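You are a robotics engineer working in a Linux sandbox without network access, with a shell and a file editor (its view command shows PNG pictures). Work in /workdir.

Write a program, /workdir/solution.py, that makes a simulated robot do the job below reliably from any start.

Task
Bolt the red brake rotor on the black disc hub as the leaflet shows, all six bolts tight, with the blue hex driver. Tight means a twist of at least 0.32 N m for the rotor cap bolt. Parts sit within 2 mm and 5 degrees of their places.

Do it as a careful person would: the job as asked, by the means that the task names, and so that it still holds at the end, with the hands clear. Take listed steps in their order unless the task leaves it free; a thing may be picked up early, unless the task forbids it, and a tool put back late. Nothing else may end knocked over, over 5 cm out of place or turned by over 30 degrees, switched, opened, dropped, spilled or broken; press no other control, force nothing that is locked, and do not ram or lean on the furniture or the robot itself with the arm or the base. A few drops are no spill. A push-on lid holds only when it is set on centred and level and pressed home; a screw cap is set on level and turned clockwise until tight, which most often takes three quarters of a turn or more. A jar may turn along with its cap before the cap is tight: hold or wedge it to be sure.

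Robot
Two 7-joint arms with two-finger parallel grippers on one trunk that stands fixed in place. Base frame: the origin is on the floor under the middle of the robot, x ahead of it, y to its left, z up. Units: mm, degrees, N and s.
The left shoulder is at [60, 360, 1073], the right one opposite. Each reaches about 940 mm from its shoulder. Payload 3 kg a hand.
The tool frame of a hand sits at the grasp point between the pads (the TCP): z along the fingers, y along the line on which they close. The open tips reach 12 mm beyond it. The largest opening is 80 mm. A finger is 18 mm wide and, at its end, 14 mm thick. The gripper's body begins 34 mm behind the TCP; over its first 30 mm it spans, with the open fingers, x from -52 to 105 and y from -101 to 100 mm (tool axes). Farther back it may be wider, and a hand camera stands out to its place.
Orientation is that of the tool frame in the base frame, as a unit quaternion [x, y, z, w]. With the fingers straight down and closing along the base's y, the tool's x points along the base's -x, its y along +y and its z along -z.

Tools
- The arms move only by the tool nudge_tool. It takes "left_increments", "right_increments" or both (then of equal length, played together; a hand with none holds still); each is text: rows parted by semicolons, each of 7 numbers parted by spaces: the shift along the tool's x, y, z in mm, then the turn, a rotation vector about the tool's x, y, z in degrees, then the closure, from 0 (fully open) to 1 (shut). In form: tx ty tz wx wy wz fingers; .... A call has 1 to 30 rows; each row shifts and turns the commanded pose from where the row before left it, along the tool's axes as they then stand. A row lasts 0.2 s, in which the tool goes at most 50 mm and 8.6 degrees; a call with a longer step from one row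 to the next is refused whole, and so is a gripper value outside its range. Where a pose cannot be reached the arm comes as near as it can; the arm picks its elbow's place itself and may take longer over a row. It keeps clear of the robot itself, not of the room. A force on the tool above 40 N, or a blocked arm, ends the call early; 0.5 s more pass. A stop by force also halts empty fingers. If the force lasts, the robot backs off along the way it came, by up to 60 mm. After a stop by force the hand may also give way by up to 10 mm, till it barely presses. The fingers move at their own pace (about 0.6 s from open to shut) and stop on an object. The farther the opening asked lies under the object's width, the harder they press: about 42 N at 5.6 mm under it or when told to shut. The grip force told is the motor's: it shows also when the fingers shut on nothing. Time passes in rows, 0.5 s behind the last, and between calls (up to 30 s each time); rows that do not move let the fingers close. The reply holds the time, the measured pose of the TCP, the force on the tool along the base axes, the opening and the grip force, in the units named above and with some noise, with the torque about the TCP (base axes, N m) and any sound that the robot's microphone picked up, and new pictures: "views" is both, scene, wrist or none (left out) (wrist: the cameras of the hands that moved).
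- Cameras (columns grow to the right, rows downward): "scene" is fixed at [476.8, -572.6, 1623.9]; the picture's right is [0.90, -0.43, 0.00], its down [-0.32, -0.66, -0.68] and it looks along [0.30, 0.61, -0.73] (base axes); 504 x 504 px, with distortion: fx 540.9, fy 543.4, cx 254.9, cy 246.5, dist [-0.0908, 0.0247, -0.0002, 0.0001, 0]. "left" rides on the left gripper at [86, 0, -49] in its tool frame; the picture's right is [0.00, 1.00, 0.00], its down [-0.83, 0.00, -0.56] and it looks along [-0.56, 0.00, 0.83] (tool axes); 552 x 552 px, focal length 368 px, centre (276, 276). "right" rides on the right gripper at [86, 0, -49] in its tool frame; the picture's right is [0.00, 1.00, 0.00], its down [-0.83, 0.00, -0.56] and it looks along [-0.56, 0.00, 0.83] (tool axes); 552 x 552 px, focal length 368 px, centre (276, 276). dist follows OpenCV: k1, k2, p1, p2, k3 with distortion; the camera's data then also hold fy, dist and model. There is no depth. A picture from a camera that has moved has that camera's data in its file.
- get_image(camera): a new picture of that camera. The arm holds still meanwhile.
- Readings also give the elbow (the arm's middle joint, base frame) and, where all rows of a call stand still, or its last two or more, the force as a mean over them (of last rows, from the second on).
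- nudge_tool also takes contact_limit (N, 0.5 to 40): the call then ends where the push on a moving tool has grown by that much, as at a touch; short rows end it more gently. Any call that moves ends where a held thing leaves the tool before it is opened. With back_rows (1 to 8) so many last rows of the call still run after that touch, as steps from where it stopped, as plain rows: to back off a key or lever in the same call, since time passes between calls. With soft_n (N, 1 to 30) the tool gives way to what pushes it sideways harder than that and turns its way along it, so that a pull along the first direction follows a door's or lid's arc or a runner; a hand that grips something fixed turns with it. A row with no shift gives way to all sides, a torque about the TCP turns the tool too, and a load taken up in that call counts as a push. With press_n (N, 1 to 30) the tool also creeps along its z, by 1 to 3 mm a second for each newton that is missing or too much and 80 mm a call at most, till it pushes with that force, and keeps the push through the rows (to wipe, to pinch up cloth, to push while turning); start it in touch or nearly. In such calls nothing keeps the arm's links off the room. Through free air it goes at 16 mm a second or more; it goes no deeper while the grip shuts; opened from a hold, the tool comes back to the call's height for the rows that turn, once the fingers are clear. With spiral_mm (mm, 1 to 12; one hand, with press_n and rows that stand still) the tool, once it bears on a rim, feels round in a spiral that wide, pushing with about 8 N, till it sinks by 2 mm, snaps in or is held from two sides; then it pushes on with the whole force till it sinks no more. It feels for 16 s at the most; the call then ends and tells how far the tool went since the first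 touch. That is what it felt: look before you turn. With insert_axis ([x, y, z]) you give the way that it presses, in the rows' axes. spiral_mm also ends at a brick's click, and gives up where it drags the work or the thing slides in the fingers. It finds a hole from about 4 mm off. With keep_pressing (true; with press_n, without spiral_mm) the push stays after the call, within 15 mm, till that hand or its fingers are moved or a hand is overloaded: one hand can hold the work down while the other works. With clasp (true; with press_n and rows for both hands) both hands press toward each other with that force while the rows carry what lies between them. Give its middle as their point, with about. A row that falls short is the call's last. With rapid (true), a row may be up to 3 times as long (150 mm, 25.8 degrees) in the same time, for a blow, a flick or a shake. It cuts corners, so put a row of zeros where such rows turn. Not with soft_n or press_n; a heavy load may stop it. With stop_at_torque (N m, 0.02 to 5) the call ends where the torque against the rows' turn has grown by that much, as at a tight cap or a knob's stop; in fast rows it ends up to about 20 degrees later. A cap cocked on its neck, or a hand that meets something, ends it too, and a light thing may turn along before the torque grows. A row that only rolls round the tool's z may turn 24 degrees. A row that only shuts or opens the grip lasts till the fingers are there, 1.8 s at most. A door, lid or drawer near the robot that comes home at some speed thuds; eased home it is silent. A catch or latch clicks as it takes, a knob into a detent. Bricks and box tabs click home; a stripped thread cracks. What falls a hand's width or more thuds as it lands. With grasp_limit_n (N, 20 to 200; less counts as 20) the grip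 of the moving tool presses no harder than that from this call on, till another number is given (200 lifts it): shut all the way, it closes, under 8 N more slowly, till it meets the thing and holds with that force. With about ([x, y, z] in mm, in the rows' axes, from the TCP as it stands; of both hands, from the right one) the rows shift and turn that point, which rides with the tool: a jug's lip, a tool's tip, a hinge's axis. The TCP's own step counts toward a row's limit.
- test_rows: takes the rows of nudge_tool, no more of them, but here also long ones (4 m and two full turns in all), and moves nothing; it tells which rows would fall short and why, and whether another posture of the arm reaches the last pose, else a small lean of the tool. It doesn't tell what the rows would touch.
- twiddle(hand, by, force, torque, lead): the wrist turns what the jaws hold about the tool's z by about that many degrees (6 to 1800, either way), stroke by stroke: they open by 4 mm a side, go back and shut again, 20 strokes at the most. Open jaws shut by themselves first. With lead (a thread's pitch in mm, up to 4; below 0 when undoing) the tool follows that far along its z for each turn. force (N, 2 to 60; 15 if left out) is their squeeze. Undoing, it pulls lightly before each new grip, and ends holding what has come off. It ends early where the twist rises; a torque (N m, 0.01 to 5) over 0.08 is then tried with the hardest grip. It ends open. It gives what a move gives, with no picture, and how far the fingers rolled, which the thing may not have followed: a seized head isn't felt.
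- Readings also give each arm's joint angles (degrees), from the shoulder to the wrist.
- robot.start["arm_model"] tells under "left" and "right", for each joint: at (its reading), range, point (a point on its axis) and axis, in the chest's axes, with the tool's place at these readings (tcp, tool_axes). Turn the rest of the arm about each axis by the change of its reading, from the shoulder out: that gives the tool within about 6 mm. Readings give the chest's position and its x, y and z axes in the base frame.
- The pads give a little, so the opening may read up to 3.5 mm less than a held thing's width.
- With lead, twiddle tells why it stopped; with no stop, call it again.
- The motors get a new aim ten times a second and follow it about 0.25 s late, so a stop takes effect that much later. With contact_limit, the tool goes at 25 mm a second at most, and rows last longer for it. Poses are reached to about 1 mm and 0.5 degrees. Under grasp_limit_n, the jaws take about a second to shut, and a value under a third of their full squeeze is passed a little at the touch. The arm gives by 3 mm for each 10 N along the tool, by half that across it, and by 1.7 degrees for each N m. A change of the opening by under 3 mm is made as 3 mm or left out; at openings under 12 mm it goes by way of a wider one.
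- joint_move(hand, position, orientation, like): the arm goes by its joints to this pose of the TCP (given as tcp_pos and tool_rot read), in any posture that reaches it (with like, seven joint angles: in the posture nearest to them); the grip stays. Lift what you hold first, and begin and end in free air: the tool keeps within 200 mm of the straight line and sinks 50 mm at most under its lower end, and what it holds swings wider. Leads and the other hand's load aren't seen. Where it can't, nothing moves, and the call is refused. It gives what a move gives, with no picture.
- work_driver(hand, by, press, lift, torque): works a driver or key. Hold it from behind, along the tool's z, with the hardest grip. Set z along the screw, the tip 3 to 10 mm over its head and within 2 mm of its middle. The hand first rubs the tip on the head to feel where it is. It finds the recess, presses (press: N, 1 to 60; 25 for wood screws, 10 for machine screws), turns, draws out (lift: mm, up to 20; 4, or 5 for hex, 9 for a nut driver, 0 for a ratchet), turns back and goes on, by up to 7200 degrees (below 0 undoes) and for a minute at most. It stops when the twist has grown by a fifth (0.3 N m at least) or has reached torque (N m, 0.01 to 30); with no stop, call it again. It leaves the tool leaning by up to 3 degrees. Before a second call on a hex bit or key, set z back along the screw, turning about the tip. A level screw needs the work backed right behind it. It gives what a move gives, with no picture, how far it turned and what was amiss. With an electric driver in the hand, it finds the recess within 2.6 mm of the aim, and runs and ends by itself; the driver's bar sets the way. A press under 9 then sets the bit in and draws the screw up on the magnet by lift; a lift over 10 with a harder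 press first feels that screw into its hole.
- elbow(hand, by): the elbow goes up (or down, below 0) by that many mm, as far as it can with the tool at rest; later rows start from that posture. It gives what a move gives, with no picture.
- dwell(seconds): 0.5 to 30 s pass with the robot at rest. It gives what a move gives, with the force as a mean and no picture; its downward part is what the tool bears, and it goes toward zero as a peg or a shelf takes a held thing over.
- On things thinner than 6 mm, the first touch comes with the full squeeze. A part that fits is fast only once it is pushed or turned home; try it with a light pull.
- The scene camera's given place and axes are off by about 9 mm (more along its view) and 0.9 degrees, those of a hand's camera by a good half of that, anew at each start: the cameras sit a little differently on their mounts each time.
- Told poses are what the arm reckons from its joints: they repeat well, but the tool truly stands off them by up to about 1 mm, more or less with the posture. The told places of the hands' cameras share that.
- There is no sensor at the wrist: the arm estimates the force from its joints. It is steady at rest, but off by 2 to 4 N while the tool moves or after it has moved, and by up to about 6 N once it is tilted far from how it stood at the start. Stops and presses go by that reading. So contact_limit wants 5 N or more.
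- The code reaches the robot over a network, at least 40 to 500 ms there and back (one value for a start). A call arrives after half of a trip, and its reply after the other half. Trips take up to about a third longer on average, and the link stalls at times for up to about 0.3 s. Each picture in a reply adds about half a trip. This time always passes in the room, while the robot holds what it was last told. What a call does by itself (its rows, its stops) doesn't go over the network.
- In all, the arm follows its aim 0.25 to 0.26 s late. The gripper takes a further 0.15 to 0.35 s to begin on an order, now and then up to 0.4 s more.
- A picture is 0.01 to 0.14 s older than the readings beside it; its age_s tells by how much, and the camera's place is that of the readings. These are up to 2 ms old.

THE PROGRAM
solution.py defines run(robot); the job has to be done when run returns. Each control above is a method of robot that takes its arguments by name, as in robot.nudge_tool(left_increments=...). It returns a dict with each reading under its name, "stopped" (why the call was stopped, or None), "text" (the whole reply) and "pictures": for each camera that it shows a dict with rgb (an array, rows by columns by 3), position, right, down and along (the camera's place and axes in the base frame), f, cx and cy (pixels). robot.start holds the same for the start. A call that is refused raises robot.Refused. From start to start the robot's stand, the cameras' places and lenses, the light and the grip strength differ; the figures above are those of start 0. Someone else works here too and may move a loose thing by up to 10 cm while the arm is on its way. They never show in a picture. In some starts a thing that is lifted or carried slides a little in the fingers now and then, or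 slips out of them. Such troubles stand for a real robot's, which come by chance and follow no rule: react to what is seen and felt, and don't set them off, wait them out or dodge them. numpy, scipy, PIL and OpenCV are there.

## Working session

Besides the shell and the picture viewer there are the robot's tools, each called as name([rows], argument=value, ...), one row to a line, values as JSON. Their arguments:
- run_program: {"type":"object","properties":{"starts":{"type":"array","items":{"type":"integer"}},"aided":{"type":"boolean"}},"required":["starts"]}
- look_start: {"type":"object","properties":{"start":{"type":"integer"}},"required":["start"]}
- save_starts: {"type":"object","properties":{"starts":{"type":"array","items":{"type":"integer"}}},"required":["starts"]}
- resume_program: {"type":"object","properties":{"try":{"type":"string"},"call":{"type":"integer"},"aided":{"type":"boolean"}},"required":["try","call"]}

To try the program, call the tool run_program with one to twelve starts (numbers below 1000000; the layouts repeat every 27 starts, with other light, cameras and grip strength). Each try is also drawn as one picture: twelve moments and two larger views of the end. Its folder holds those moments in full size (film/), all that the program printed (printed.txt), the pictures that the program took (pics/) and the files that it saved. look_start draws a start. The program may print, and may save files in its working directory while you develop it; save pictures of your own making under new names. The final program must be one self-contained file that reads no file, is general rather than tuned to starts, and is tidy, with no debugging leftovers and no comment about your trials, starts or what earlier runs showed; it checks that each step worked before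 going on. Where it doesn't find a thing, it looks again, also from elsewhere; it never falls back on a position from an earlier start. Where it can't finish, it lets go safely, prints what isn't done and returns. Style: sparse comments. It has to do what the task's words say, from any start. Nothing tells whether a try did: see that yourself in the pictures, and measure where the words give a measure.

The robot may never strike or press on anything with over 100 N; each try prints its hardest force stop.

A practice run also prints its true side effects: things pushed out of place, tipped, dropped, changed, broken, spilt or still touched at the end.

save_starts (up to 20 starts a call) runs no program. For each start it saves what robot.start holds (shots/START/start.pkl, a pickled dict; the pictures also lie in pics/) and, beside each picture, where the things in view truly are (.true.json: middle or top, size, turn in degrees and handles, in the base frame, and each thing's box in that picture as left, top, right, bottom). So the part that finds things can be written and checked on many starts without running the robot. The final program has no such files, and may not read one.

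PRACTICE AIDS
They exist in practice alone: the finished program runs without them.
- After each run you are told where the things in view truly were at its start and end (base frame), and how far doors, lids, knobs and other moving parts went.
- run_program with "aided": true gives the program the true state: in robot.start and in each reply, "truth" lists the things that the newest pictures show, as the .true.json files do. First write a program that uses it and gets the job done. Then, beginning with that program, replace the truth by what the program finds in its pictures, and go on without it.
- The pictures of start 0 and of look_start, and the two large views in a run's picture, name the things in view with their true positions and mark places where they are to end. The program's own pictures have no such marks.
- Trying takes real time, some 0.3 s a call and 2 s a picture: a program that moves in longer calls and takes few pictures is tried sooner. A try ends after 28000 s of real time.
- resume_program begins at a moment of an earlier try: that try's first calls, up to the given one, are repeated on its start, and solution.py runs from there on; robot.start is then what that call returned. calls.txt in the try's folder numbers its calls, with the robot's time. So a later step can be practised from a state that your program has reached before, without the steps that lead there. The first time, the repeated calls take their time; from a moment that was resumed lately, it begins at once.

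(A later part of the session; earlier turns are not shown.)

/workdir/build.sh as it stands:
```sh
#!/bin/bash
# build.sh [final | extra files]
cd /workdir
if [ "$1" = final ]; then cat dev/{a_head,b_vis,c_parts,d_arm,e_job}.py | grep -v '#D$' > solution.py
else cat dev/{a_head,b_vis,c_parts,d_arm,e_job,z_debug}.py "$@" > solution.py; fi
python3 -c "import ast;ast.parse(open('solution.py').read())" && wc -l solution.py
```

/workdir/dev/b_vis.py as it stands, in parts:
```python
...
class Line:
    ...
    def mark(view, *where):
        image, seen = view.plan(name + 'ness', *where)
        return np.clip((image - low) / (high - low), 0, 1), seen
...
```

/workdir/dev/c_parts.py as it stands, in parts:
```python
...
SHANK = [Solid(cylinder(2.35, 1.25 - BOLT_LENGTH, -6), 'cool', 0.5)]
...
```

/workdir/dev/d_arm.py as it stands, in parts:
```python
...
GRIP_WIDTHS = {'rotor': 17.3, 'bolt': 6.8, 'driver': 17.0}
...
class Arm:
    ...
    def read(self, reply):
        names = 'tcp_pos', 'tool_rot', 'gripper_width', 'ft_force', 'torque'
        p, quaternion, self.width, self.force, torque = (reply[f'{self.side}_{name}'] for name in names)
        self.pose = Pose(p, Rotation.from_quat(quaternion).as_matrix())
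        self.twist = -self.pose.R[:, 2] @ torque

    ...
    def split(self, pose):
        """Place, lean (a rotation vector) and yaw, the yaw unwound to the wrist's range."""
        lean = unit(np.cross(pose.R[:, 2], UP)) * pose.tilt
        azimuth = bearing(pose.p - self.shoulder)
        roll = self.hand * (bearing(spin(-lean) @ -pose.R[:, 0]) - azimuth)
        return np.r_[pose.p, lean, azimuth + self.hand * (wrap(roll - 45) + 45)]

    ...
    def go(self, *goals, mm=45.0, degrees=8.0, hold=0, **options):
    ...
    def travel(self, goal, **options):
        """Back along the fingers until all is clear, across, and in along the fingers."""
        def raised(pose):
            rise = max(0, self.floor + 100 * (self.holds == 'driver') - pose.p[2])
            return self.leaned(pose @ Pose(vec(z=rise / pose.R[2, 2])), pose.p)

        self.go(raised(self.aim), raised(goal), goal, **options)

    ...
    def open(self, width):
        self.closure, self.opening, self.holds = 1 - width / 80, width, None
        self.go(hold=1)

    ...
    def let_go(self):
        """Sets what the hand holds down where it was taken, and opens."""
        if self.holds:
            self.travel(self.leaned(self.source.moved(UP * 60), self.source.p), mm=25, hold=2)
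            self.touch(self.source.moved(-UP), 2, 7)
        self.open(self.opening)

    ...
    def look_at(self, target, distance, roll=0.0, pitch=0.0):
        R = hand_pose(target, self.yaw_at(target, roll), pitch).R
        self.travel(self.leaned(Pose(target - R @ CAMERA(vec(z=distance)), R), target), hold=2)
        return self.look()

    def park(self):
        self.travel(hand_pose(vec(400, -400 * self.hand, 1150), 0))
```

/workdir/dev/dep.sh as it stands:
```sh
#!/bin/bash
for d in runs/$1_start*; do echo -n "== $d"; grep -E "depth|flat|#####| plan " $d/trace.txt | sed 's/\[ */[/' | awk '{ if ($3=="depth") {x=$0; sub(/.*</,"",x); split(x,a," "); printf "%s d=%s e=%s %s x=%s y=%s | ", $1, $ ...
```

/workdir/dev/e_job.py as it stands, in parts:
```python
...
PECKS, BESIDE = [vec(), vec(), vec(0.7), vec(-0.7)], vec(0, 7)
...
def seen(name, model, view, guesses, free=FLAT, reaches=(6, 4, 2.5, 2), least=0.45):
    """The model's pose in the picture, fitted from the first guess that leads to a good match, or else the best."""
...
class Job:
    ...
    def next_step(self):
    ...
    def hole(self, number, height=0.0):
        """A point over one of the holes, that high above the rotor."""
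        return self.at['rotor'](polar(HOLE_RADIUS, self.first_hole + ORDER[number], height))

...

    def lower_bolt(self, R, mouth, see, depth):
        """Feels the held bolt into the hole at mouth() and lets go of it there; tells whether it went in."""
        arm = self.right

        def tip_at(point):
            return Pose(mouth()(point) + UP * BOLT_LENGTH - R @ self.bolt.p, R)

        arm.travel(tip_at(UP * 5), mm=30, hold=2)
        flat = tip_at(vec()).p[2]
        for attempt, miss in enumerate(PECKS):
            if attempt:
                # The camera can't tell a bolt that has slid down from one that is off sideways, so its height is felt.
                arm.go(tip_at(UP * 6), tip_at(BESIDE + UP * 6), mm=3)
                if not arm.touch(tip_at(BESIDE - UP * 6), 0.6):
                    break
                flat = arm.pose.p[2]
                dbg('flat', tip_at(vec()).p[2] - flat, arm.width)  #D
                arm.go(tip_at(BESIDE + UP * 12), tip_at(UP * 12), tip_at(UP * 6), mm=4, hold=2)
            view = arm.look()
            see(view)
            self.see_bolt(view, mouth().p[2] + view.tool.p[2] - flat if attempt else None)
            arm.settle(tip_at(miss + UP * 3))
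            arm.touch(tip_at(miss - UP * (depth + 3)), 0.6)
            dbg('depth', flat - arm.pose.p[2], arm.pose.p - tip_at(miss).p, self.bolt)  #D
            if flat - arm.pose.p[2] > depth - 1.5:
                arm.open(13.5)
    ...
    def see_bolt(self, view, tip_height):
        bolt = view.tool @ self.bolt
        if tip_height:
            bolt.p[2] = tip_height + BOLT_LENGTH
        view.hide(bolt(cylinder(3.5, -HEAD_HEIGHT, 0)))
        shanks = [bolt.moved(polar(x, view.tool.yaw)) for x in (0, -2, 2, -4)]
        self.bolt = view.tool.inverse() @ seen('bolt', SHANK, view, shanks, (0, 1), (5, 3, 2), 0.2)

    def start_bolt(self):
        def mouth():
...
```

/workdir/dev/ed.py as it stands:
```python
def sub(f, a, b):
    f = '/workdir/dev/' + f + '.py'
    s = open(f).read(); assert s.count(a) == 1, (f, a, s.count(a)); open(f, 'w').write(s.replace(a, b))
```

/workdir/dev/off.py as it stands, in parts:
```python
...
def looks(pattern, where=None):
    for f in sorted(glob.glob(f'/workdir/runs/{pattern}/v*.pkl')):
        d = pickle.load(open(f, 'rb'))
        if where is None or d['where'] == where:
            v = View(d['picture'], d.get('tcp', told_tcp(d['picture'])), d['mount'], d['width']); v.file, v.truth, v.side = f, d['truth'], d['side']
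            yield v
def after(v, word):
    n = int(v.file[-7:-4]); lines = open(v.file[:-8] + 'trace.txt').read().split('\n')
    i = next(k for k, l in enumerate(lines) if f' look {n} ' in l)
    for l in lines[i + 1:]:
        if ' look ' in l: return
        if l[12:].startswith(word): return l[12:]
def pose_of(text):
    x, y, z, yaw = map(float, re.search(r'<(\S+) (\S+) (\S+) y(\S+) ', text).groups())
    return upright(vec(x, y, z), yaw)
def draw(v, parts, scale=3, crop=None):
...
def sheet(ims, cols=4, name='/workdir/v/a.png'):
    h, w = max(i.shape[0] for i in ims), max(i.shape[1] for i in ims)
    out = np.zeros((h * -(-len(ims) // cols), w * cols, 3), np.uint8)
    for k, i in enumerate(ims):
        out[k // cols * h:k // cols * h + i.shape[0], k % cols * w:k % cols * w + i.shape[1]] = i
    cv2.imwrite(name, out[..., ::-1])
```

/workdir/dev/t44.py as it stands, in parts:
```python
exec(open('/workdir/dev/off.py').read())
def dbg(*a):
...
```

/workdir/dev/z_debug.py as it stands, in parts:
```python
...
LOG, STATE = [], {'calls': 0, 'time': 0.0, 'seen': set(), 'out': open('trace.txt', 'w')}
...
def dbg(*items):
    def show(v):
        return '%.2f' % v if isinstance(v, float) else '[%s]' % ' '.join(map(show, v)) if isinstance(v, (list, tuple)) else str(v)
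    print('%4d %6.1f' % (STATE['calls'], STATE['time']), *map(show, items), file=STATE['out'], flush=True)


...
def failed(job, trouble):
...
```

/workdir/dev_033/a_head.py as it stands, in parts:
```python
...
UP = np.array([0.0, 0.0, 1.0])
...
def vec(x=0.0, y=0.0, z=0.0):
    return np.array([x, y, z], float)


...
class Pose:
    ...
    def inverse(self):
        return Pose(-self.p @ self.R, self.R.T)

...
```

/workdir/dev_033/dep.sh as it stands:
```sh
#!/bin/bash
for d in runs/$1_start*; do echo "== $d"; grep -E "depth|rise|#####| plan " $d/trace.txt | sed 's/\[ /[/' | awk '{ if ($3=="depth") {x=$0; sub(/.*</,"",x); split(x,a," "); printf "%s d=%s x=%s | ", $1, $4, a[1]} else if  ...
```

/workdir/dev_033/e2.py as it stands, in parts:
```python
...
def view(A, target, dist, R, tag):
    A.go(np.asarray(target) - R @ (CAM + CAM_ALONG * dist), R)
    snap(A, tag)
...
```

```bash
cd /workdir; dev/dep.sh 041; sed -n '/^ 34[0-9] /,/^ 389 /p' runs/041_start129/trace.txt | grep -v "TRUE" | cut -c1-170
```

```text
== runs/041_start129
  [0 0] 102 d=4.06 e=[-0.44 -0.05 x=-0.19 y=0.18 | 
  [0 0] 121 d=3.03 e=[0.08 -0.2 x=0.29 y=0.03 | 
  [0 0] 140 d=2.86 e=[0.14 0.11 x=0.23 y=0.08 | 
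  [0 0] 313 d=3.60 e=[0.28 -0.31 x=0.37 y=-0.07 | 
  [0 0] 332 d=2.93 e=[-0.02 -0.41 x=0.38 y=0.00 | 
  [8 3.50] 353 d=-0.46 e=[-0.49 0.16 x=4.20 y=-0.41 | f=-0.76 w=6.00 361 d=0.20 e=[-0.1 0.08 x=4.36 y=-0.41 | f=0.11 w=6.00 371 d=-0.10 e=[0.28 -0.12 x=4.74 y=-0.44 | f=0.23 w=6.00 379 d=-0.20 e=[-0.02 0.28 x=5.76 y=-0.48 | 386 d=8.28 e=[0.57 -0.39 x=3.29 y=0.20 | 
 388  818.1 ##### TROUBLE the bolt does not enter its hole

  [8 3.50] 434 d=3.33 e=[-0.27 0.54 x=3.81 y=-0.45 | 
== runs/041_start143
  [0 0] 103 d=3.49 e=[-0.34 -0.76 x=-0.06 y=-0.11 | 
  [0 0] 123 d=3.05 e=[0.47 -0.73 x=0.19 y=-0.08 | 
  [0 0] 143 d=2.74 e=[-0.36 0.39 x=0.40 y=-0.02 | 
  [0 0] 319 d=3.29 e=[0.5 1.02 x=0.14 y=0.01 | 
  [0 0] 340 d=2.82 e=[-0.11 0.23 x=0.34 y=0.43 | 
  [8 3.50] 360 d=2.67 e=[-0.01 0.4 x=3.31 y=-0.28 | 
 340  723.1     r go 4 <689.70 -78.10 843.40 y-69.50 t8.05> e [ 0.49 -0.22 -0.4 ] f [-0.80 -1.30 0.10] tw -0.20 w 13.60 g 0.10  
 341  725.8     r go 11 <690.00 -77.90 840.80 y-69.50 t8.05> e [0. 0. 0.] f [-0.70 -0.90 -0.20] tw -0.15 w 13.60 g 0.00 stopped in row 10 (right hand): the force on the t
 342  727.6     r go 7 <689.60 -77.70 840.90 y-69.81 t7.94> e [0. 0. 0.] f [-0.80 -0.10 0.30] tw -0.14 w 13.60 g 0.10 stopped in row 6 (right hand): the force on the tool
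 342  727.6 felt [0.39 0.18 0.1 ]
 343  728.6     r go 1 <689.60 -78.00 841.60 y-69.81 t7.94> e [ 0.  -0.3 -0.1] f [-0.50 0.10 -0.20] tw -0.10 w 13.60 g 0.00  
 344  729.9     r go 1 <689.40 -77.80 842.10 y-69.81 t7.94> e [-0.2 -0.1  0.4] f [-1.20 0.10 1.60] tw -0.14 w 6.00 g 43.00  
 345  730.9     r go 1 <689.50 -77.90 842.10 y-69.81 t7.94> e [-0.1 -0.2  0.4] f [-1.10 0.20 1.00] tw -0.15 w 6.00 g 42.40  
 346  732.6     r go 5 <689.30 -78.00 854.40 y-69.81 t7.94> e [-0.3 -0.3 -0.3] f [0.10 -1.50 -0.50] tw -0.23 w 6.00 g 43.00  
 346  732.6 ===== take_bolt
 347  737.5     r go 21 <640.00 42.40 959.70 y27.47 t8.21> e [ 0.39  0.44 -0.34] f [-0.10 -0.10 0.30] tw 0.01 w 6.00 g 43.00  
 348  737.5     look 49 e [ 0.39  0.44 -0.34] [-0.12  0.17 -0.18]
 348  737.5 seen rotor <660.06 53.28 931.81 y-29.19 t0.00> 0.65 moved [-0.5   0.31 -0.2 ] tried 0
 348  737.5 seen bolt <642.29 44.05 949.66 y-0.18 t0.21> 0.59 moved [0.84 0.9  0.  ] tried 0
 349  739.3     r go 3 <638.70 41.60 957.50 y27.48 t8.18> e [ 0.41  0.26 -0.34] f [-0.50 -0.10 0.40] tw -0.01 w 6.00 g 43.30  
 350  740.6     r go 3 <638.70 41.60 957.50 y27.48 t8.18> e [ 0.41  0.26 -0.34] f [-0.50 0.00 0.40] tw -0.01 w 6.00 g 42.60  
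 351  742.0     r go 3 <638.40 40.80 957.90 y27.95 t8.18> e [ 0.11 -0.54  0.06] f [-1.10 0.20 0.60] tw -0.17 w 6.00 g 42.80  
 352  744.4     r go 16 <638.30 41.30 955.60 y28.08 t7.76> e [0. 0. 0.] f [-1.50 -0.10 1.60] tw -0.10 w 6.00 g 43.00 stopped in row 8 (right hand): the force on the tool 
 353  746.3     r go 12 <637.80 41.50 955.50 y28.09 t7.87> e [0. 0. 0.] f [-1.60 -0.30 1.50] tw -0.14 w 6.00 g 42.90 stopped in row 6 (right hand): the force on the tool 
 353  746.3 depth -0.46 [-0.49  0.16  0.66] <4.20 -0.41 9.54 y27.96 t8.00>
 354  748.0     r go 5 <642.00 34.80 960.70 y27.48 t8.18> e [ 0.45 -0.35 -0.14] f [-2.10 -0.60 1.20] tw -0.20 w 6.00 g 43.00  
 355  751.6     r go 20 <642.00 35.00 955.60 y27.48 t8.29> e [0. 0. 0.] f [-1.50 -1.50 1.50] tw -0.02 w 6.00 g 43.00 stopped in row 15 (right hand): the force on the tool
 356  753.6     r go 12 <642.10 35.10 955.60 y27.48 t8.29> e [0. 0. 0.] f [-1.40 -1.60 1.30] tw -0.01 w 6.00 g 43.30 stopped in row 6 (right hand): the force on the tool 
 356  753.6 flat -0.76 6.00
 357  756.1     r go 9 <637.80 41.30 960.70 y27.62 t7.74> e [-0.49 -0.04 -0.14] f [-1.70 -0.20 1.20] tw -0.20 w 6.00 g 43.20  
 358  756.1     look 50 e [-0.49 -0.04 -0.14] [ 0.34 -0.06 -0.16]
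 358  756.1 seen rotor <660.18 53.08 931.53 y-29.16 t0.00> 0.65 moved [ 0.12 -0.21 -0.28] tried 0
 358  756.1 seen bolt <640.15 43.05 949.63 y-0.16 t0.35> 0.45 moved [0.02 0.01 0.  ] tried 0
 359  757.8     r go 3 <638.70 41.00 958.50 y27.62 t7.74> e [ 0.3  -0.12 -0.11] f [-2.20 0.00 1.00] tw -0.30 w 6.00 g 43.40  
 360  760.8     r go 15 <638.80 41.00 955.40 y27.62 t7.74> e [0. 0. 0.] f [-1.80 0.40 1.30] tw -0.14 w 6.00 g 42.60 stopped in row 11 (right hand): the force on the tool 
 361  762.7     r go 10 <638.30 41.20 955.40 y27.95 t8.18> e [0. 0. 0.] f [-2.00 0.30 1.00] tw -0.19 w 6.00 g 43.30 stopped in row 6 (right hand): the force on the tool c
 361  762.7 depth 0.20 [-0.1   0.08 -0.21] <4.36 -0.41 10.58 y27.96 t8.00>
 362  764.6     r go 6 <641.20 35.00 961.40 y27.48 t8.18> e [-0.46  0.07 -0.21] f [-0.10 0.60 0.20] tw -0.11 w 6.00 g 42.80  
 363  768.5     r go 20 <641.50 35.10 955.50 y27.48 t8.18> e [0. 0. 0.] f [-0.40 0.60 0.90] tw 0.00 w 6.00 g 43.00 stopped in row 16 (right hand): the force on the tool c
 364  770.5     r go 10 <641.60 35.20 955.50 y27.48 t8.18> e [0. 0. 0.] f [-0.20 0.70 0.80] tw 0.03 w 6.00 g 43.30 stopped in row 6 (right hand): the force on the tool ch
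 364  770.5 flat 0.11 6.00
 365  773.2     r go 10 <638.40 41.60 961.60 y27.96 t7.57> e [ 0.    0.48 -0.01] f [-0.30 -0.90 1.00] tw -0.17 w 6.00 g 42.90  
 366  773.2     look 51 e [ 0.    0.48 -0.01] [ 0.26 -0.37  0.14]
 366  773.2 seen rotor <660.09 53.12 931.77 y-29.16 t0.00> 0.63 moved [-0.09  0.05  0.24] tried 0
 366  773.2 seen bolt <641.16 43.56 950.87 y0.14 t0.45> 0.45 moved [0.36 0.22 0.  ] tried 0
 367  775.0     r go 3 <637.30 40.10 958.10 y27.95 t7.60> e [-0.02 -0.52 -0.43] f [-1.00 -1.20 0.30] tw -0.25 w 6.00 g 43.00  
 368  776.3     r go 3 <637.50 40.20 958.40 y27.85 t8.37> e [ 0.18 -0.42 -0.13] f [-0.80 -0.80 0.10] tw -0.18 w 6.00 g 43.50  
 369  777.6     r go 3 <637.70 40.30 958.00 y27.85 t7.93> e [ 0.38 -0.32 -0.53] f [-0.40 -1.00 0.10] tw -0.03 w 6.00 g 42.30  
 370  780.6     r go 15 <637.80 40.40 955.60 y27.85 t7.93> e [0. 0. 0.] f [-0.80 -0.90 0.50] tw -0.02 w 6.00 g 42.60 stopped in row 11 (right hand): the force on the tool
 371  782.5     r go 11 <637.60 40.50 955.60 y27.85 t7.93> e [0. 0. 0.] f [-0.60 -0.90 0.70] tw -0.05 w 6.00 g 43.00 stopped in row 6 (right hand): the force on the tool 
 371  782.5 depth -0.10 [ 0.28 -0.12  0.07] <4.74 -0.44 10.20 y27.96 t8.00>
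 372  784.3     r go 5 <640.80 35.00 961.70 y27.38 t7.90> e [-0.41  0.25  0.17] f [-0.60 -0.80 -0.10] tw -0.11 w 6.00 g 42.80  
 373  787.9     r go 20 <640.80 35.00 955.30 y27.38 t7.90> e [0. 0. 0.] f [0.00 -1.10 1.40] tw 0.06 w 6.00 g 42.30 stopped in row 14 (right hand): the force on the tool c
 374  789.9     r go 10 <640.80 35.10 955.30 y27.38 t7.90> e [0. 0. 0.] f [0.00 -1.00 1.30] tw 0.05 w 6.00 g 42.80 stopped in row 6 (right hand): the force on the tool ch
 374  789.9 flat 0.23 6.00
 375  792.6     r go 10 <637.80 41.20 961.60 y27.97 t7.90> e [-0.14  0.26  0.07] f [-1.20 -0.40 0.50] tw -0.11 w 6.00 g 43.00  
 376  792.6     look 52 e [-0.14  0.26  0.07] [ 0.14 -0.06  0.14]
 376  792.6 seen rotor <660.17 53.21 931.79 y-29.18 t0.00> 0.64 moved [0.08 0.08 0.02] tried 0
 376  792.6 seen bolt <641.42 43.68 951.09 y0.14 t0.15> 0.41 moved [0.92 0.54 0.  ] tried 0
 377  794.3     r go 3 <637.80 41.20 958.60 y27.97 t7.90> e [0.08 0.38 0.29] f [-1.60 -0.50 0.90] tw -0.05 w 6.00 g 43.10  
 378  797.1     r go 15 <637.70 41.00 955.50 y27.97 t7.90> e [0. 0. 0.] f [-1.70 -0.40 1.10] tw 0.02 w 6.00 g 42.90 stopped in row 11 (right hand): the force on the tool 
 379  799.2     r go 11 <637.70 41.10 955.50 y27.97 t7.90> e [0. 0. 0.] f [-1.80 -0.40 1.10] tw 0.01 w 6.00 g 42.70 stopped in row 6 (right hand): the force on the tool c
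 379  799.2 depth -0.20 [-0.02  0.28  0.19] <5.76 -0.48 9.82 y27.96 t8.00>
 380  800.5     r go 3 <638.00 40.70 962.90 y27.83 t8.35> e [ 0.3 -0.4 -0.6] f [-2.40 0.50 0.60] tw -0.33 w 6.00 g 43.50  
 381  805.4     r go 21 <688.00 -77.30 855.20 y-70.09 t7.98> e [-0.19 -1.33 -0.18] f [-1.20 -0.50 -0.20] tw 0.02 w 6.00 g 43.20  
 382  805.4     look 53 e [-0.19 -1.33 -0.18] [ 0.12  0.33 -0.24]
 382  805.4 seen rack <690.68 -150.00 826.87 y0.36 t0.00> 0.72 moved [ 0.03 -0.14  0.  ] tried 0
 382  805.4 seen bolt <688.44 -79.07 844.67 y-97.82 t0.17> 0.71 moved [-1.49  2.11  0.  ] tried 0
 383  807.2     r go 3 <689.20 -78.40 853.60 y-69.65 t7.77> e [-0.53 -0.19  0.21] f [-1.60 -1.20 0.00] tw -0.18 w 6.00 g 43.10  
 384  808.5     r go 3 <689.10 -78.50 853.60 y-69.66 t7.80> e [-0.63 -0.29  0.21] f [-1.70 -1.20 0.10] tw -0.19 w 6.00 g 43.40  
 385  809.9     r go 3 <690.20 -79.00 853.90 y-69.66 t7.80> e [ 0.47 -0.79  0.51] f [-2.00 -1.00 -0.20] tw -0.12 w 6.00 g 43.20  
 386  814.8     r go 21 <690.30 -78.60 842.10 y-69.65 t7.77> e [ 0.57 -0.39  0.71] f [-0.50 -1.10 2.40] tw -0.03 w 6.00 g 43.40  
 386  814.8 depth 8.28 [ 0.57 -0.39 -8.29] <3.29 0.20 10.17 y27.96 t8.00>
 387  816.2     r go 1 <690.20 -78.80 841.10 y-69.66 t7.80> e [ 0.47 -0.59 -0.29] f [0.20 -1.10 0.00] tw -0.01 w 13.20 g 0.00  
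 388  818.1     r go 6 <690.80 -79.10 861.90 y-69.66 t7.80> e [ 0.6 -0.3 -1.2] f [-0.40 -0.10 0.20] tw -0.19 w 13.20 g 0.10  
 388  818.1 ##### TROUBLE the bolt does not enter its hole
 388  818.1 ===== trouble
 389  818.1         NOW red brake rotor [661.00 53.00 931.00] -89.00 0 [930.00 932.00]
```

```bash
cd /workdir; cat > dev/t45.py <<'E'
exec(open('/workdir/dev/off.py').read())
ims = []
for v in looks(sys.argv[1], 'lower_bolt'):
    t = after(v, 'seen bolt')
    if not t: continue
    p = pose_of(t)
    ims.append(draw(v, [(SHANK, p)], 5, (p(vec(z=-8)), 35)))
    cv2.putText(ims[-1], v.file[-7:-4] + ' ' + t.split('>')[1][:5], (5, 20), 0, .7, (255, 255, 0), 2)
sheet(ims, 4)
E
python3 dev/t45.py 041_start129
```

```text
(no output)
```

View /workdir/v/a.png

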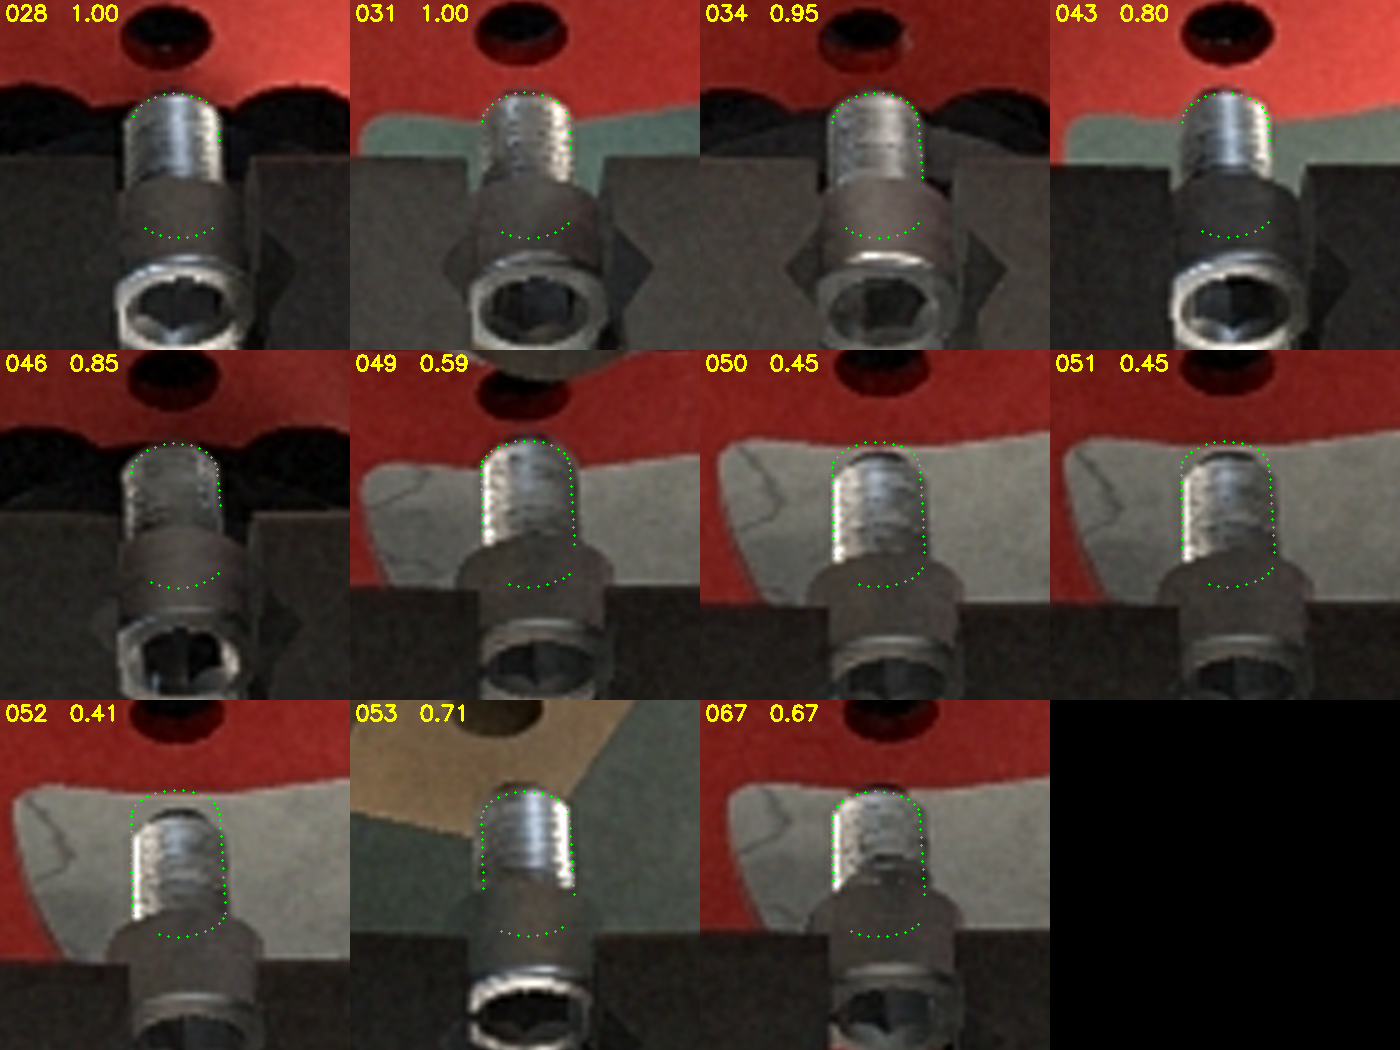

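```bash
cd /workdir; dev/dep.sh 036 | cut -c1-260; for r in 033_start126 035_start132 035_start123 033_start128 035_start127 037_start144; do echo == $r; n=$(grep -n "TROUBLE the [a-z]* is not in the fingers" runs/$r/trace.txt | head -1 | cut -d: -f1); [ -z "$n" ] && n=$(grep -n "left the tool\|held thing" runs/$r/trace.txt | head -1 | cut -d: -f1); sed -n "$((n-6)),$((n+8))p" runs/$r/trace.txt | grep -v "TRUE\|=====" | cut -c1-200; done
```

```text
== runs/036_start123
  [0 0] f=-0.23 w=6.90 104 d=3.35 e=[-0.78 0.34 x=-0.03 y=0.21 | 
  [0 0] f=-0.93 w=6.90 129 d=3.06 e=[0.64 -0.35 x=-0.65 y=-0.03 | 
  [0 0] f=-0.58 w=7.40 155 d=3.74 e=[0.28 0.24 x=0.14 y=0.11 | 
== runs/036_start127
  [0 0] f=-0.74 w=6.70 87 d=3.26 e=[-0.55 -0.27 x=0.21 y=0.16 | 
  [0 0] f=-1.88 w=6.30 113 d=-0.01 e=[-0.55 0.26 x=0.91 y=0.06 | f=-0.20 w=6.30 122 d=3.14 e=[-0.15 -0.13 x=0.29 y=0.08 | 
  [0 0] f=-1.51 w=6.70 146 d=2.91 e=[-0.09 0.19 x=0.63 y=-0.08 | 
== runs/036_start129
  [0 0] f=0.26 w=6.80 103 d=3.22 e=[-0.57 0.05 x=-1.14 y=0.26 | 
  [0 0] f=-0.98 w=6.80 127 d=3.54 e=[0.54 -0.79 x=-0.24 y=-0.04 | 
  [0 0] f=-0.72 w=7.00 152 d=3.26 e=[-0.03 0.68 x=-1.79 y=0.04 | 
== runs/036_start132
  [0 0] f=-0.65 w=6.80 104 d=3.38 e=[-1. 0.06 x=1.40 y=0.09 | 
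  [0 0] f=-0.40 w=6.80 129 d=2.49 e=[0.73 -0.13 x=0.74 y=0.13 | 
  [0 0] f=-1.23 w=6.80 155 d=3.46 e=[0.64 0.48 x=0.17 y=0.09 | 
== runs/036_start133
  48  107.1 ##### TROUBLE the hub does not hang on the fingers

  [0 0] f=-0.50 w=6.80 155 d=3.11 e=[-0.67 -0.42 x=0.67 y=0.04 | 
  [0 0] f=-0.61 w=7.20 181 d=1.92 e=[1.64 -0.2 x=0.71 y=0.09 | 
  [0 0] f=-0.53 w=7.20 205 d=2.96 e=[-0.22 -0.11 x=0.31 y=0.08 | 
== 033_start126
 352  720.2     r go 1 <642.70 -113.29 840.27 y-70.21 t0.16> e [-0.2  0.1  0.4] f [-0.60 -0.80 1.40] tw -0.09 w 13.70 g 0.00  
 353  721.4     r go 1 <642.70 -113.39 840.17 y-70.21 t0.16> e [-0.2  0.   0.3] f [-0.50 -0.70 1.50] tw -0.08 w 6.80 g 34.60  
 354  722.3     r go 1 <642.70 -113.39 840.17 y-70.21 t0.16> e [-0.2  0.   0.3] f [-0.50 -0.70 1.50] tw -0.08 w 6.80 g 35.00  
 355  723.9     r go 5 <642.80 -113.49 852.87 y-70.21 t0.16> e [-0.1 -0.1  0. ] f [-0.60 -0.40 1.00] tw -0.14 w 6.80 g 34.80  
 356  726.3     r go 14 <693.30 -24.29 980.17 y-46.67 t0.49> e [0. 0. 0.] f [-1.50 -0.10 1.50] tw 0.01 w 0.00 g 27.00 stopped in row 9 (right hand): the held thing left the tool; the commanded pose is
 356  726.3 ##### TROUBLE the bolt is not in the fingers
 357  726.3         NOW red brake rotor [700.00 40.00 931.00] -91.00 0 [930.00 932.00]
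 357  726.3         NOW rotor cap bolt [693.00 -39.00 812.00] -79.00 75 [805.00 820.00]
 357  726.3         NOW rotor cap bolt [701.00 61.00 936.00] 119.00 0 [929.00 942.00]
 357  726.3         NOW rotor cap bolt [681.00 52.00 931.00] -119.00 0 [924.00 937.00]
 357  726.3         NOW rotor cap bolt [719.00 49.00 931.00] 112.00 0 [924.00 937.00]
 357  726.3         NOW rotor cap bolt [698.00 17.00 931.00] -28.00 0 [924.00 937.00]
 357  726.3         NOW black disc hub [699.00 39.00 877.00] -91.00 0 [809.00 945.00]
== 035_start132
 145  281.9     r go 1 <684.32 -164.63 840.11 y170.24 t0.11> e [-0.2  0.2  0.4] f [0.80 -0.50 -0.90] tw 0.06 w 13.70 g 0.00  
 146  283.1     r go 1 <684.32 -164.53 839.91 y170.24 t0.11> e [-0.2  0.3  0.2] f [0.90 -0.50 -0.90] tw 0.08 w 6.80 g 44.30  
 147  284.1     r go 1 <684.32 -164.53 839.91 y170.24 t0.11> e [-0.2  0.3  0.2] f [0.90 -0.50 -0.90] tw 0.06 w 6.80 g 43.80  
 148  285.9     r go 5 <684.82 -164.63 853.01 y170.24 t0.11> e [0.3 0.2 0.3] f [-0.30 -0.40 -2.80] tw -0.02 w 6.80 g 44.40  
 149  289.0     r go 16 <643.12 11.97 978.71 y153.76 t0.32> e [0. 0. 0.] f [1.70 -1.20 -1.30] tw -0.09 w 0.00 g 34.00 stopped in row 12 (right hand): the held thing left the tool; the commanded pose i
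 149  289.0 ##### TROUBLE the bolt is not in the fingers
 150  289.0         NOW red brake rotor [660.00 53.00 931.00] -88.00 0 [930.00 932.00]
 150  289.0         NOW rotor cap bolt [660.00 -27.00 812.00] 168.00 74 [805.00 820.00]
 150  289.0         NOW rotor cap bolt [680.00 63.00 936.00] 111.00 0 [929.00 942.00]
 150  289.0         NOW black disc hub [660.00 53.00 877.00] -89.00 0 [809.00 945.00]
 150  289.0         NOW blue hex driver [800.00 -170.00 871.00] -90.00 0 [809.00 933.00]
 151  289.0         NOW red brake rotor [660.00 53.00 931.00] -88.00 0 [930.00 932.00]
 151  289.0         NOW rotor cap bolt [660.00 -27.00 812.00] 168.00 75 [805.00 820.00]
== 035_start123
 107  181.0 seen rotor <710.89 5.28 932.18 y30.80 t0.00> 0.63 moved [-0.25  0.2  -0.64] tried 0
 107  181.0 seen bolt <709.20 -15.16 947.45 y0.17 t0.22> 0.82 moved [-0.37  1.56  0.  ] tried 0
 108  182.3     r go 3 <709.55 -23.14 956.68 y-93.89 t0.11> e [-0.54  0.09 -0.09] f [-0.10 1.10 3.30] tw -0.03 w 7.40 g 24.60  
 109  183.5     r go 3 <709.45 -23.14 956.58 y-93.89 t0.16> e [-0.64  0.09 -0.19] f [-0.20 1.10 3.30] tw -0.03 w 7.40 g 25.10  
 110  184.6     r go 3 <710.45 -23.64 956.68 y-93.89 t0.16> e [ 0.36 -0.41 -0.09] f [0.20 0.10 2.80] tw -0.04 w 7.40 g 25.10  
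 111  186.5     r go 14 <710.95 -22.64 952.88 y-93.89 t0.16> e [0. 0. 0.] f [0.30 1.30 1.90] tw -0.15 w 0.00 g 16.80 stopped in row 8 (right hand): the held thing left the tool; the commanded pose is 
 111  186.5 ##### TROUBLE the bolt is not in the fingers
 112  186.5         NOW red brake rotor [710.00 4.00 931.00] -89.00 0 [930.00 932.00]
 112  186.5         NOW rotor cap bolt [708.00 -12.00 938.00] -159.00 50 [929.00 946.00]
 112  186.5         NOW black disc hub [711.00 4.00 877.00] -91.00 0 [809.00 945.00]
 112  186.5         NOW blue hex driver [850.00 -220.00 871.00] -90.00 0 [809.00 933.00]
 113  186.5         NOW red brake rotor [710.00 4.00 931.00] -89.00 0 [930.00 932.00]
 113  186.5         NOW rotor cap bolt [708.00 -12.00 938.00] -159.00 50 [929.00 946.00]
 113  186.5         NOW black disc hub [711.00 4.00 877.00] -91.00 0 [809.00 945.00]
== 033_start128
 156  294.5 seen driver <844.53 -220.42 987.36 y90.14 t2.92> 0.93 moved [-0.1  -0.68  0.98] tried 0
 156  294.5 seen driver <844.52 -220.37 987.37 y90.15 t2.91> 0.92 moved [-0.01  0.05  0.01] tried 0
 156  294.5 seen driver <844.52 -220.39 987.38 y90.15 t2.91> 0.92 moved [ 0.   -0.01  0.  ] tried 0
 156  294.5 driver <0.64 0.06 -1.01 y-180.00 t0.09> [  0.47   0.11 112.69]
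 157  298.1     r go 21 <779.41 -132.04 1078.65 y-35.83 t3.39> e [0. 0. 0.] f [1.50 -1.40 -1.10] tw -0.05 w 0.00 g 22.90 stopped in row 12 (right hand): the held thing left the tool; the commanded pos
 157  298.1 ##### TROUBLE the driver is not in the fingers
 158  298.1         NOW red brake rotor [711.00 2.00 931.00] -90.00 0 [930.00 932.00]
 158  298.1         NOW rotor cap bolt [693.00 14.00 936.00] -121.00 0 [929.00 942.00]
 158  298.1         NOW rotor cap bolt [731.00 12.00 936.00] 108.00 0 [929.00 942.00]
 158  298.1         NOW rotor cap bolt [710.00 -20.00 936.00] -45.00 0 [929.00 942.00]
 158  298.1         NOW blue hex driver [744.00 -103.00 864.00] -131.00 85 [819.00 909.00]
 158  298.1         NOW black disc hub [711.00 2.00 877.00] -90.00 0 [809.00 945.00]
 159  298.1         NOW red brake rotor [711.00 2.00 931.00] -90.00 0 [930.00 932.00]
== 035_start127
  41   64.5 seen rotor <710.35 140.14 839.66 y-9.83 t0.00> 0.76 moved [-0.4   0.19  0.  ] tried 0
  42   67.0     l go 8 <640.50 131.47 841.59 y96.97 t0.11> e [ 0.8   0.22 -0.07] f [-0.40 -2.10 0.40] tw 0.14 w 27.80 g 0.00  
  43   68.4     l go 1 <640.10 131.57 841.79 y96.89 t0.11> e [0.4  0.32 0.13] f [0.80 -1.40 1.30] tw 0.03 w 17.80 g 39.60  
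  44   69.2     l go 1 <640.10 131.57 841.79 y96.89 t0.11> e [0.4  0.32 0.13] f [0.80 -1.50 1.60] tw 0.02 w 17.80 g 40.40  
  45   70.9     l go 5 <639.90 131.47 862.19 y96.97 t0.11> e [0.2  0.22 0.53] f [-1.00 -0.40 0.10] tw -0.17 w 17.80 g 39.80  
  46   72.1     l go 14 <639.20 131.47 942.79 y96.89 t0.26> e [0. 0. 0.] f [-0.10 1.50 1.30] tw -0.10 w 0.00 g 31.20 stopped in row 4 (left hand): the held thing left the tool; the commanded pose is n
  46   72.1 ##### TROUBLE the rotor is not in the fingers
  47   72.1         NOW red brake rotor [706.00 141.00 841.00] -68.00 7 [828.00 855.00]
  47   72.1         NOW black disc hub [735.00 -30.00 877.00] -90.00 0 [809.00 945.00]
  47   72.1         NOW blue hex driver [750.00 -220.00 871.00] -90.00 0 [809.00 933.00]
  48   72.1         NOW red brake rotor [706.00 141.00 841.00] -68.00 7 [826.00 855.00]
  48   72.1         NOW black disc hub [735.00 -30.00 877.00] -90.00 0 [809.00 945.00]
  48   72.1         NOW blue hex driver [750.00 -220.00 871.00] -90.00 0 [809.00 933.00]
  49   73.7     l go 1 <639.30 131.67 942.49 y96.97 t0.16> e [ 0.1  0.2 -0.3] f [-0.90 0.10 0.30] tw -0.05 w 28.10 g 0.00  
== 037_start144
  41   61.2     look 16 e [-0.3   0.51 -0.29] [ 0.19 -0.25  0.1 ] bias [-0.48 -0.65 -0.04]
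  41   61.2 seen rotor <710.63 140.99 837.75 y-9.75 t0.00> 0.68 moved [0.99 1.58 0.  ] tried 0
  42   63.5     l go 8 <640.32 131.65 840.46 y97.22 t0.16> e [ 0.33 -0.35  0.71] f [-0.30 0.50 1.70] tw 0.19 w 28.40 g 0.00  
  43   64.9     l go 1 <640.22 131.75 840.46 y97.22 t0.16> e [ 0.23 -0.25  0.71] f [-0.10 0.30 1.80] tw 0.17 w 17.70 g 42.70  
  44   65.7     l go 1 <640.22 131.75 840.46 y97.22 t0.16> e [ 0.23 -0.25  0.71] f [-0.20 0.10 1.90] tw 0.17 w 17.60 g 42.70  
  45   67.2     l go 5 <640.12 131.75 860.36 y97.22 t0.26> e [ 0.13 -0.25  0.61] f [-1.20 -0.40 -2.10] tw -0.09 w 17.60 g 42.70  
  46   69.0     l go 14 <644.02 111.95 979.06 y94.46 t0.32> e [0. 0. 0.] f [-1.20 1.80 0.40] tw -0.14 w 0.00 g 30.40 stopped in row 6 (left hand): the held thing left the tool; the commanded pose is n
```

```bash
cd /workdir; python3 - <<'E'
exec(open('/workdir/dev/ed.py').read())
sub('e_job', """        arm.travel(tip_at(UP * 5), mm=30, hold=2)
        flat = tip_at(vec()).p[2]
""", """        def hover(height):
            # Drawn toward the camera, the tip shows against the plain surface round the hole.
            return tip_at(UP * height) @ Pose(vec(1 + Pose(vec(), R).tilt / 3))

        arm.travel(hover(5), mm=30, hold=2)
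        flat = tip_at(vec()).p[2]
""")
sub('e_job', "arm.go(tip_at(BESIDE + UP * 12), tip_at(UP * 12), tip_at(UP * 6), mm=4, hold=2)", "arm.go(tip_at(BESIDE + UP * 12), hover(12), hover(5.5), mm=4, hold=2)")
sub('e_job', "        self.bolt = view.tool.inverse() @ seen('bolt', SHANK, view, shanks, (0, 1), (5, 3, 2), 0.2)\n",
 "        self.bolt = view.tool.inverse() @ seen('bolt', SHANK, view, shanks, (0, 1), (5, 3, 2), 0.2)\n        self.bolt.p[1] /= 2\n")
E
ls runs/033_start128 runs/033_start128/film runs/037_start144 | head -70; python3 - <<'E'
import cv2, glob, numpy as np
ims=[]
for r in ('033_start128','035_start127','037_start144'):
    f=sorted(glob.glob(f'/workdir/runs/{r}/film/*'))
    print(f[-3:])
    im=cv2.imread(f[-1]); ims.append(cv2.resize(im,(600,int(600*im.shape[0]/im.shape[1]))))
cv2.imwrite('/workdir/v/a.png', np.hstack(ims))
E
```

```text
runs/033_start128:
calls.txt
film
film.png
pics
printed.txt
solution.py
state_0033_survey.pkl
state_0050_move_hub.pkl
state_0086_mount_rotor.pkl
state_0095_take_bolt.pkl
state_0104_start_bolt.pkl
state_0106_check_bolt.pkl
state_0116_take_bolt.pkl
state_0126_start_bolt.pkl
state_0128_check_bolt.pkl
state_0139_take_bolt.pkl
state_0146_start_bolt.pkl
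state_0148_check_bolt.pkl
state_0156_take_driver.pkl
state_0157_trouble.pkl
state_0207_trouble.pkl
state_0257_trouble.pkl
state_0307_trouble.pkl
state_0357_trouble.pkl
state_0407_trouble.pkl
trace.txt
v000.pkl
v001.pkl
v002.pkl
v003.pkl
v004.pkl
v005.pkl
v006.pkl
v007.pkl
v008.pkl
v009.pkl
v010.pkl
v011.pkl
v012.pkl
v013.pkl
v014.pkl
v015.pkl
v016.pkl
v017.pkl
v018.pkl
v019.pkl
v020.pkl
v021.pkl
v022.pkl
v023.pkl
v024.pkl
v025.pkl
v026.pkl
v027.pkl
v028.pkl
v029.pkl
v030.pkl
v031.pkl
v032.pkl
v033.pkl
v034.pkl
v035.pkl
v036.pkl
v037.pkl
v038.pkl
v039.pkl
v040.pkl
v041.pkl
v042.pkl
['/workdir/runs/033_start128/film/09_586s.png', '/workdir/runs/033_start128/film/10_675s.png', '/workdir/runs/033_start128/film/11_728s.png']
['/workdir/runs/035_start127/film/09_119s.png', '/workdir/runs/035_start127/film/10_137s.png', '/workdir/runs/035_start127/film/11_147s.png']
['/workdir/runs/037_start144/film/09_61s.png', '/workdir/runs/037_start144/film/10_67s.png', '/workdir/runs/037_start144/film/11_69s.png']
```

View /workdir/v/a.png

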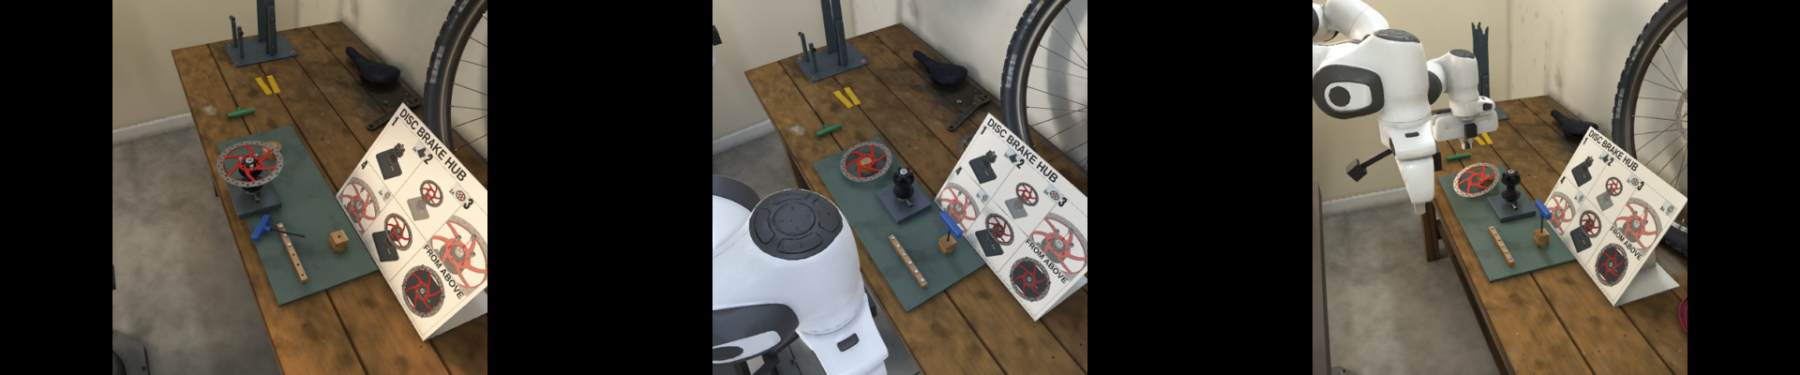

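```bash
cd /workdir; cp -r dev dev_041; cat > dev/drop.py <<'E'


# DROPS: {thing: how many times it is let go in mid-travel}
import random
_go = Arm.go
DROPPED = []
def go(self, *goals, **options):
    caller = sys._getframe(1)
    if not (caller.f_code.co_name == 'travel' and caller.f_back.f_code.co_name in ('mount_rotor', 'lower_bolt', 'tighten') and DROPS.get(self.holds, 0) > 0
            and caller.f_back.f_back.f_code.co_name != 'return_bolt' and random.random() < CHANCE):
        return _go(self, *goals, **options)
    DROPS[self.holds] -= 1
    rows = []
    self.send = lambda r, **o: rows.extend(r)
    _go(self, *goals, **options)
    del self.send
    at = random.randrange(0, max(1, min(len(rows) - 5, 13)))
    rows = rows[:at + 4]
    wide = 1 - (GRIP_WIDTHS[self.holds] + 9) / 80
    text = '; '.join(' '.join(f'{v:.4f}' for v in (*row, 1.0 if i < at else wide)) for i, row in enumerate(rows))
    self.read(self.robot.nudge_tool(**{self.side + '_increments': text})); self.aim = self.pose
    dbg('DROPPED', self.holds, at, len(rows), self.pose)
    DROPPED.append(self.holds)
    _go(self, hold=2)
Arm.go = go
CHANCE = 1
E
cat > dev/h_rotor0.py <<'E'
DROPS = {'rotor': 1}
def drop_run(robot):
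    job = Job(robot); arm = job.left
    try:
        while True:
            s = job.next_step(); s(); mark(job, s.__name__)
    except Trouble as t:
        arm.let_go(); arm.park()
        job.surveyed = False
        failed(job, t)
    arm.look_at(vec(720, 180, 840), 380, -10)
    t = [t for t in STATE['truth'] if 'red brake' in t['name']]
    if t:
        for turn in ((0, 12), (-50,), (50,)):
            arm.look_at(np.array(t[0]['centre'], float), 235, *turn)
    arm.park()
_run = drop_run
E
./build.sh dev/drop.py dev/h_rotor0.py
```

```text
1335 solution.py
```

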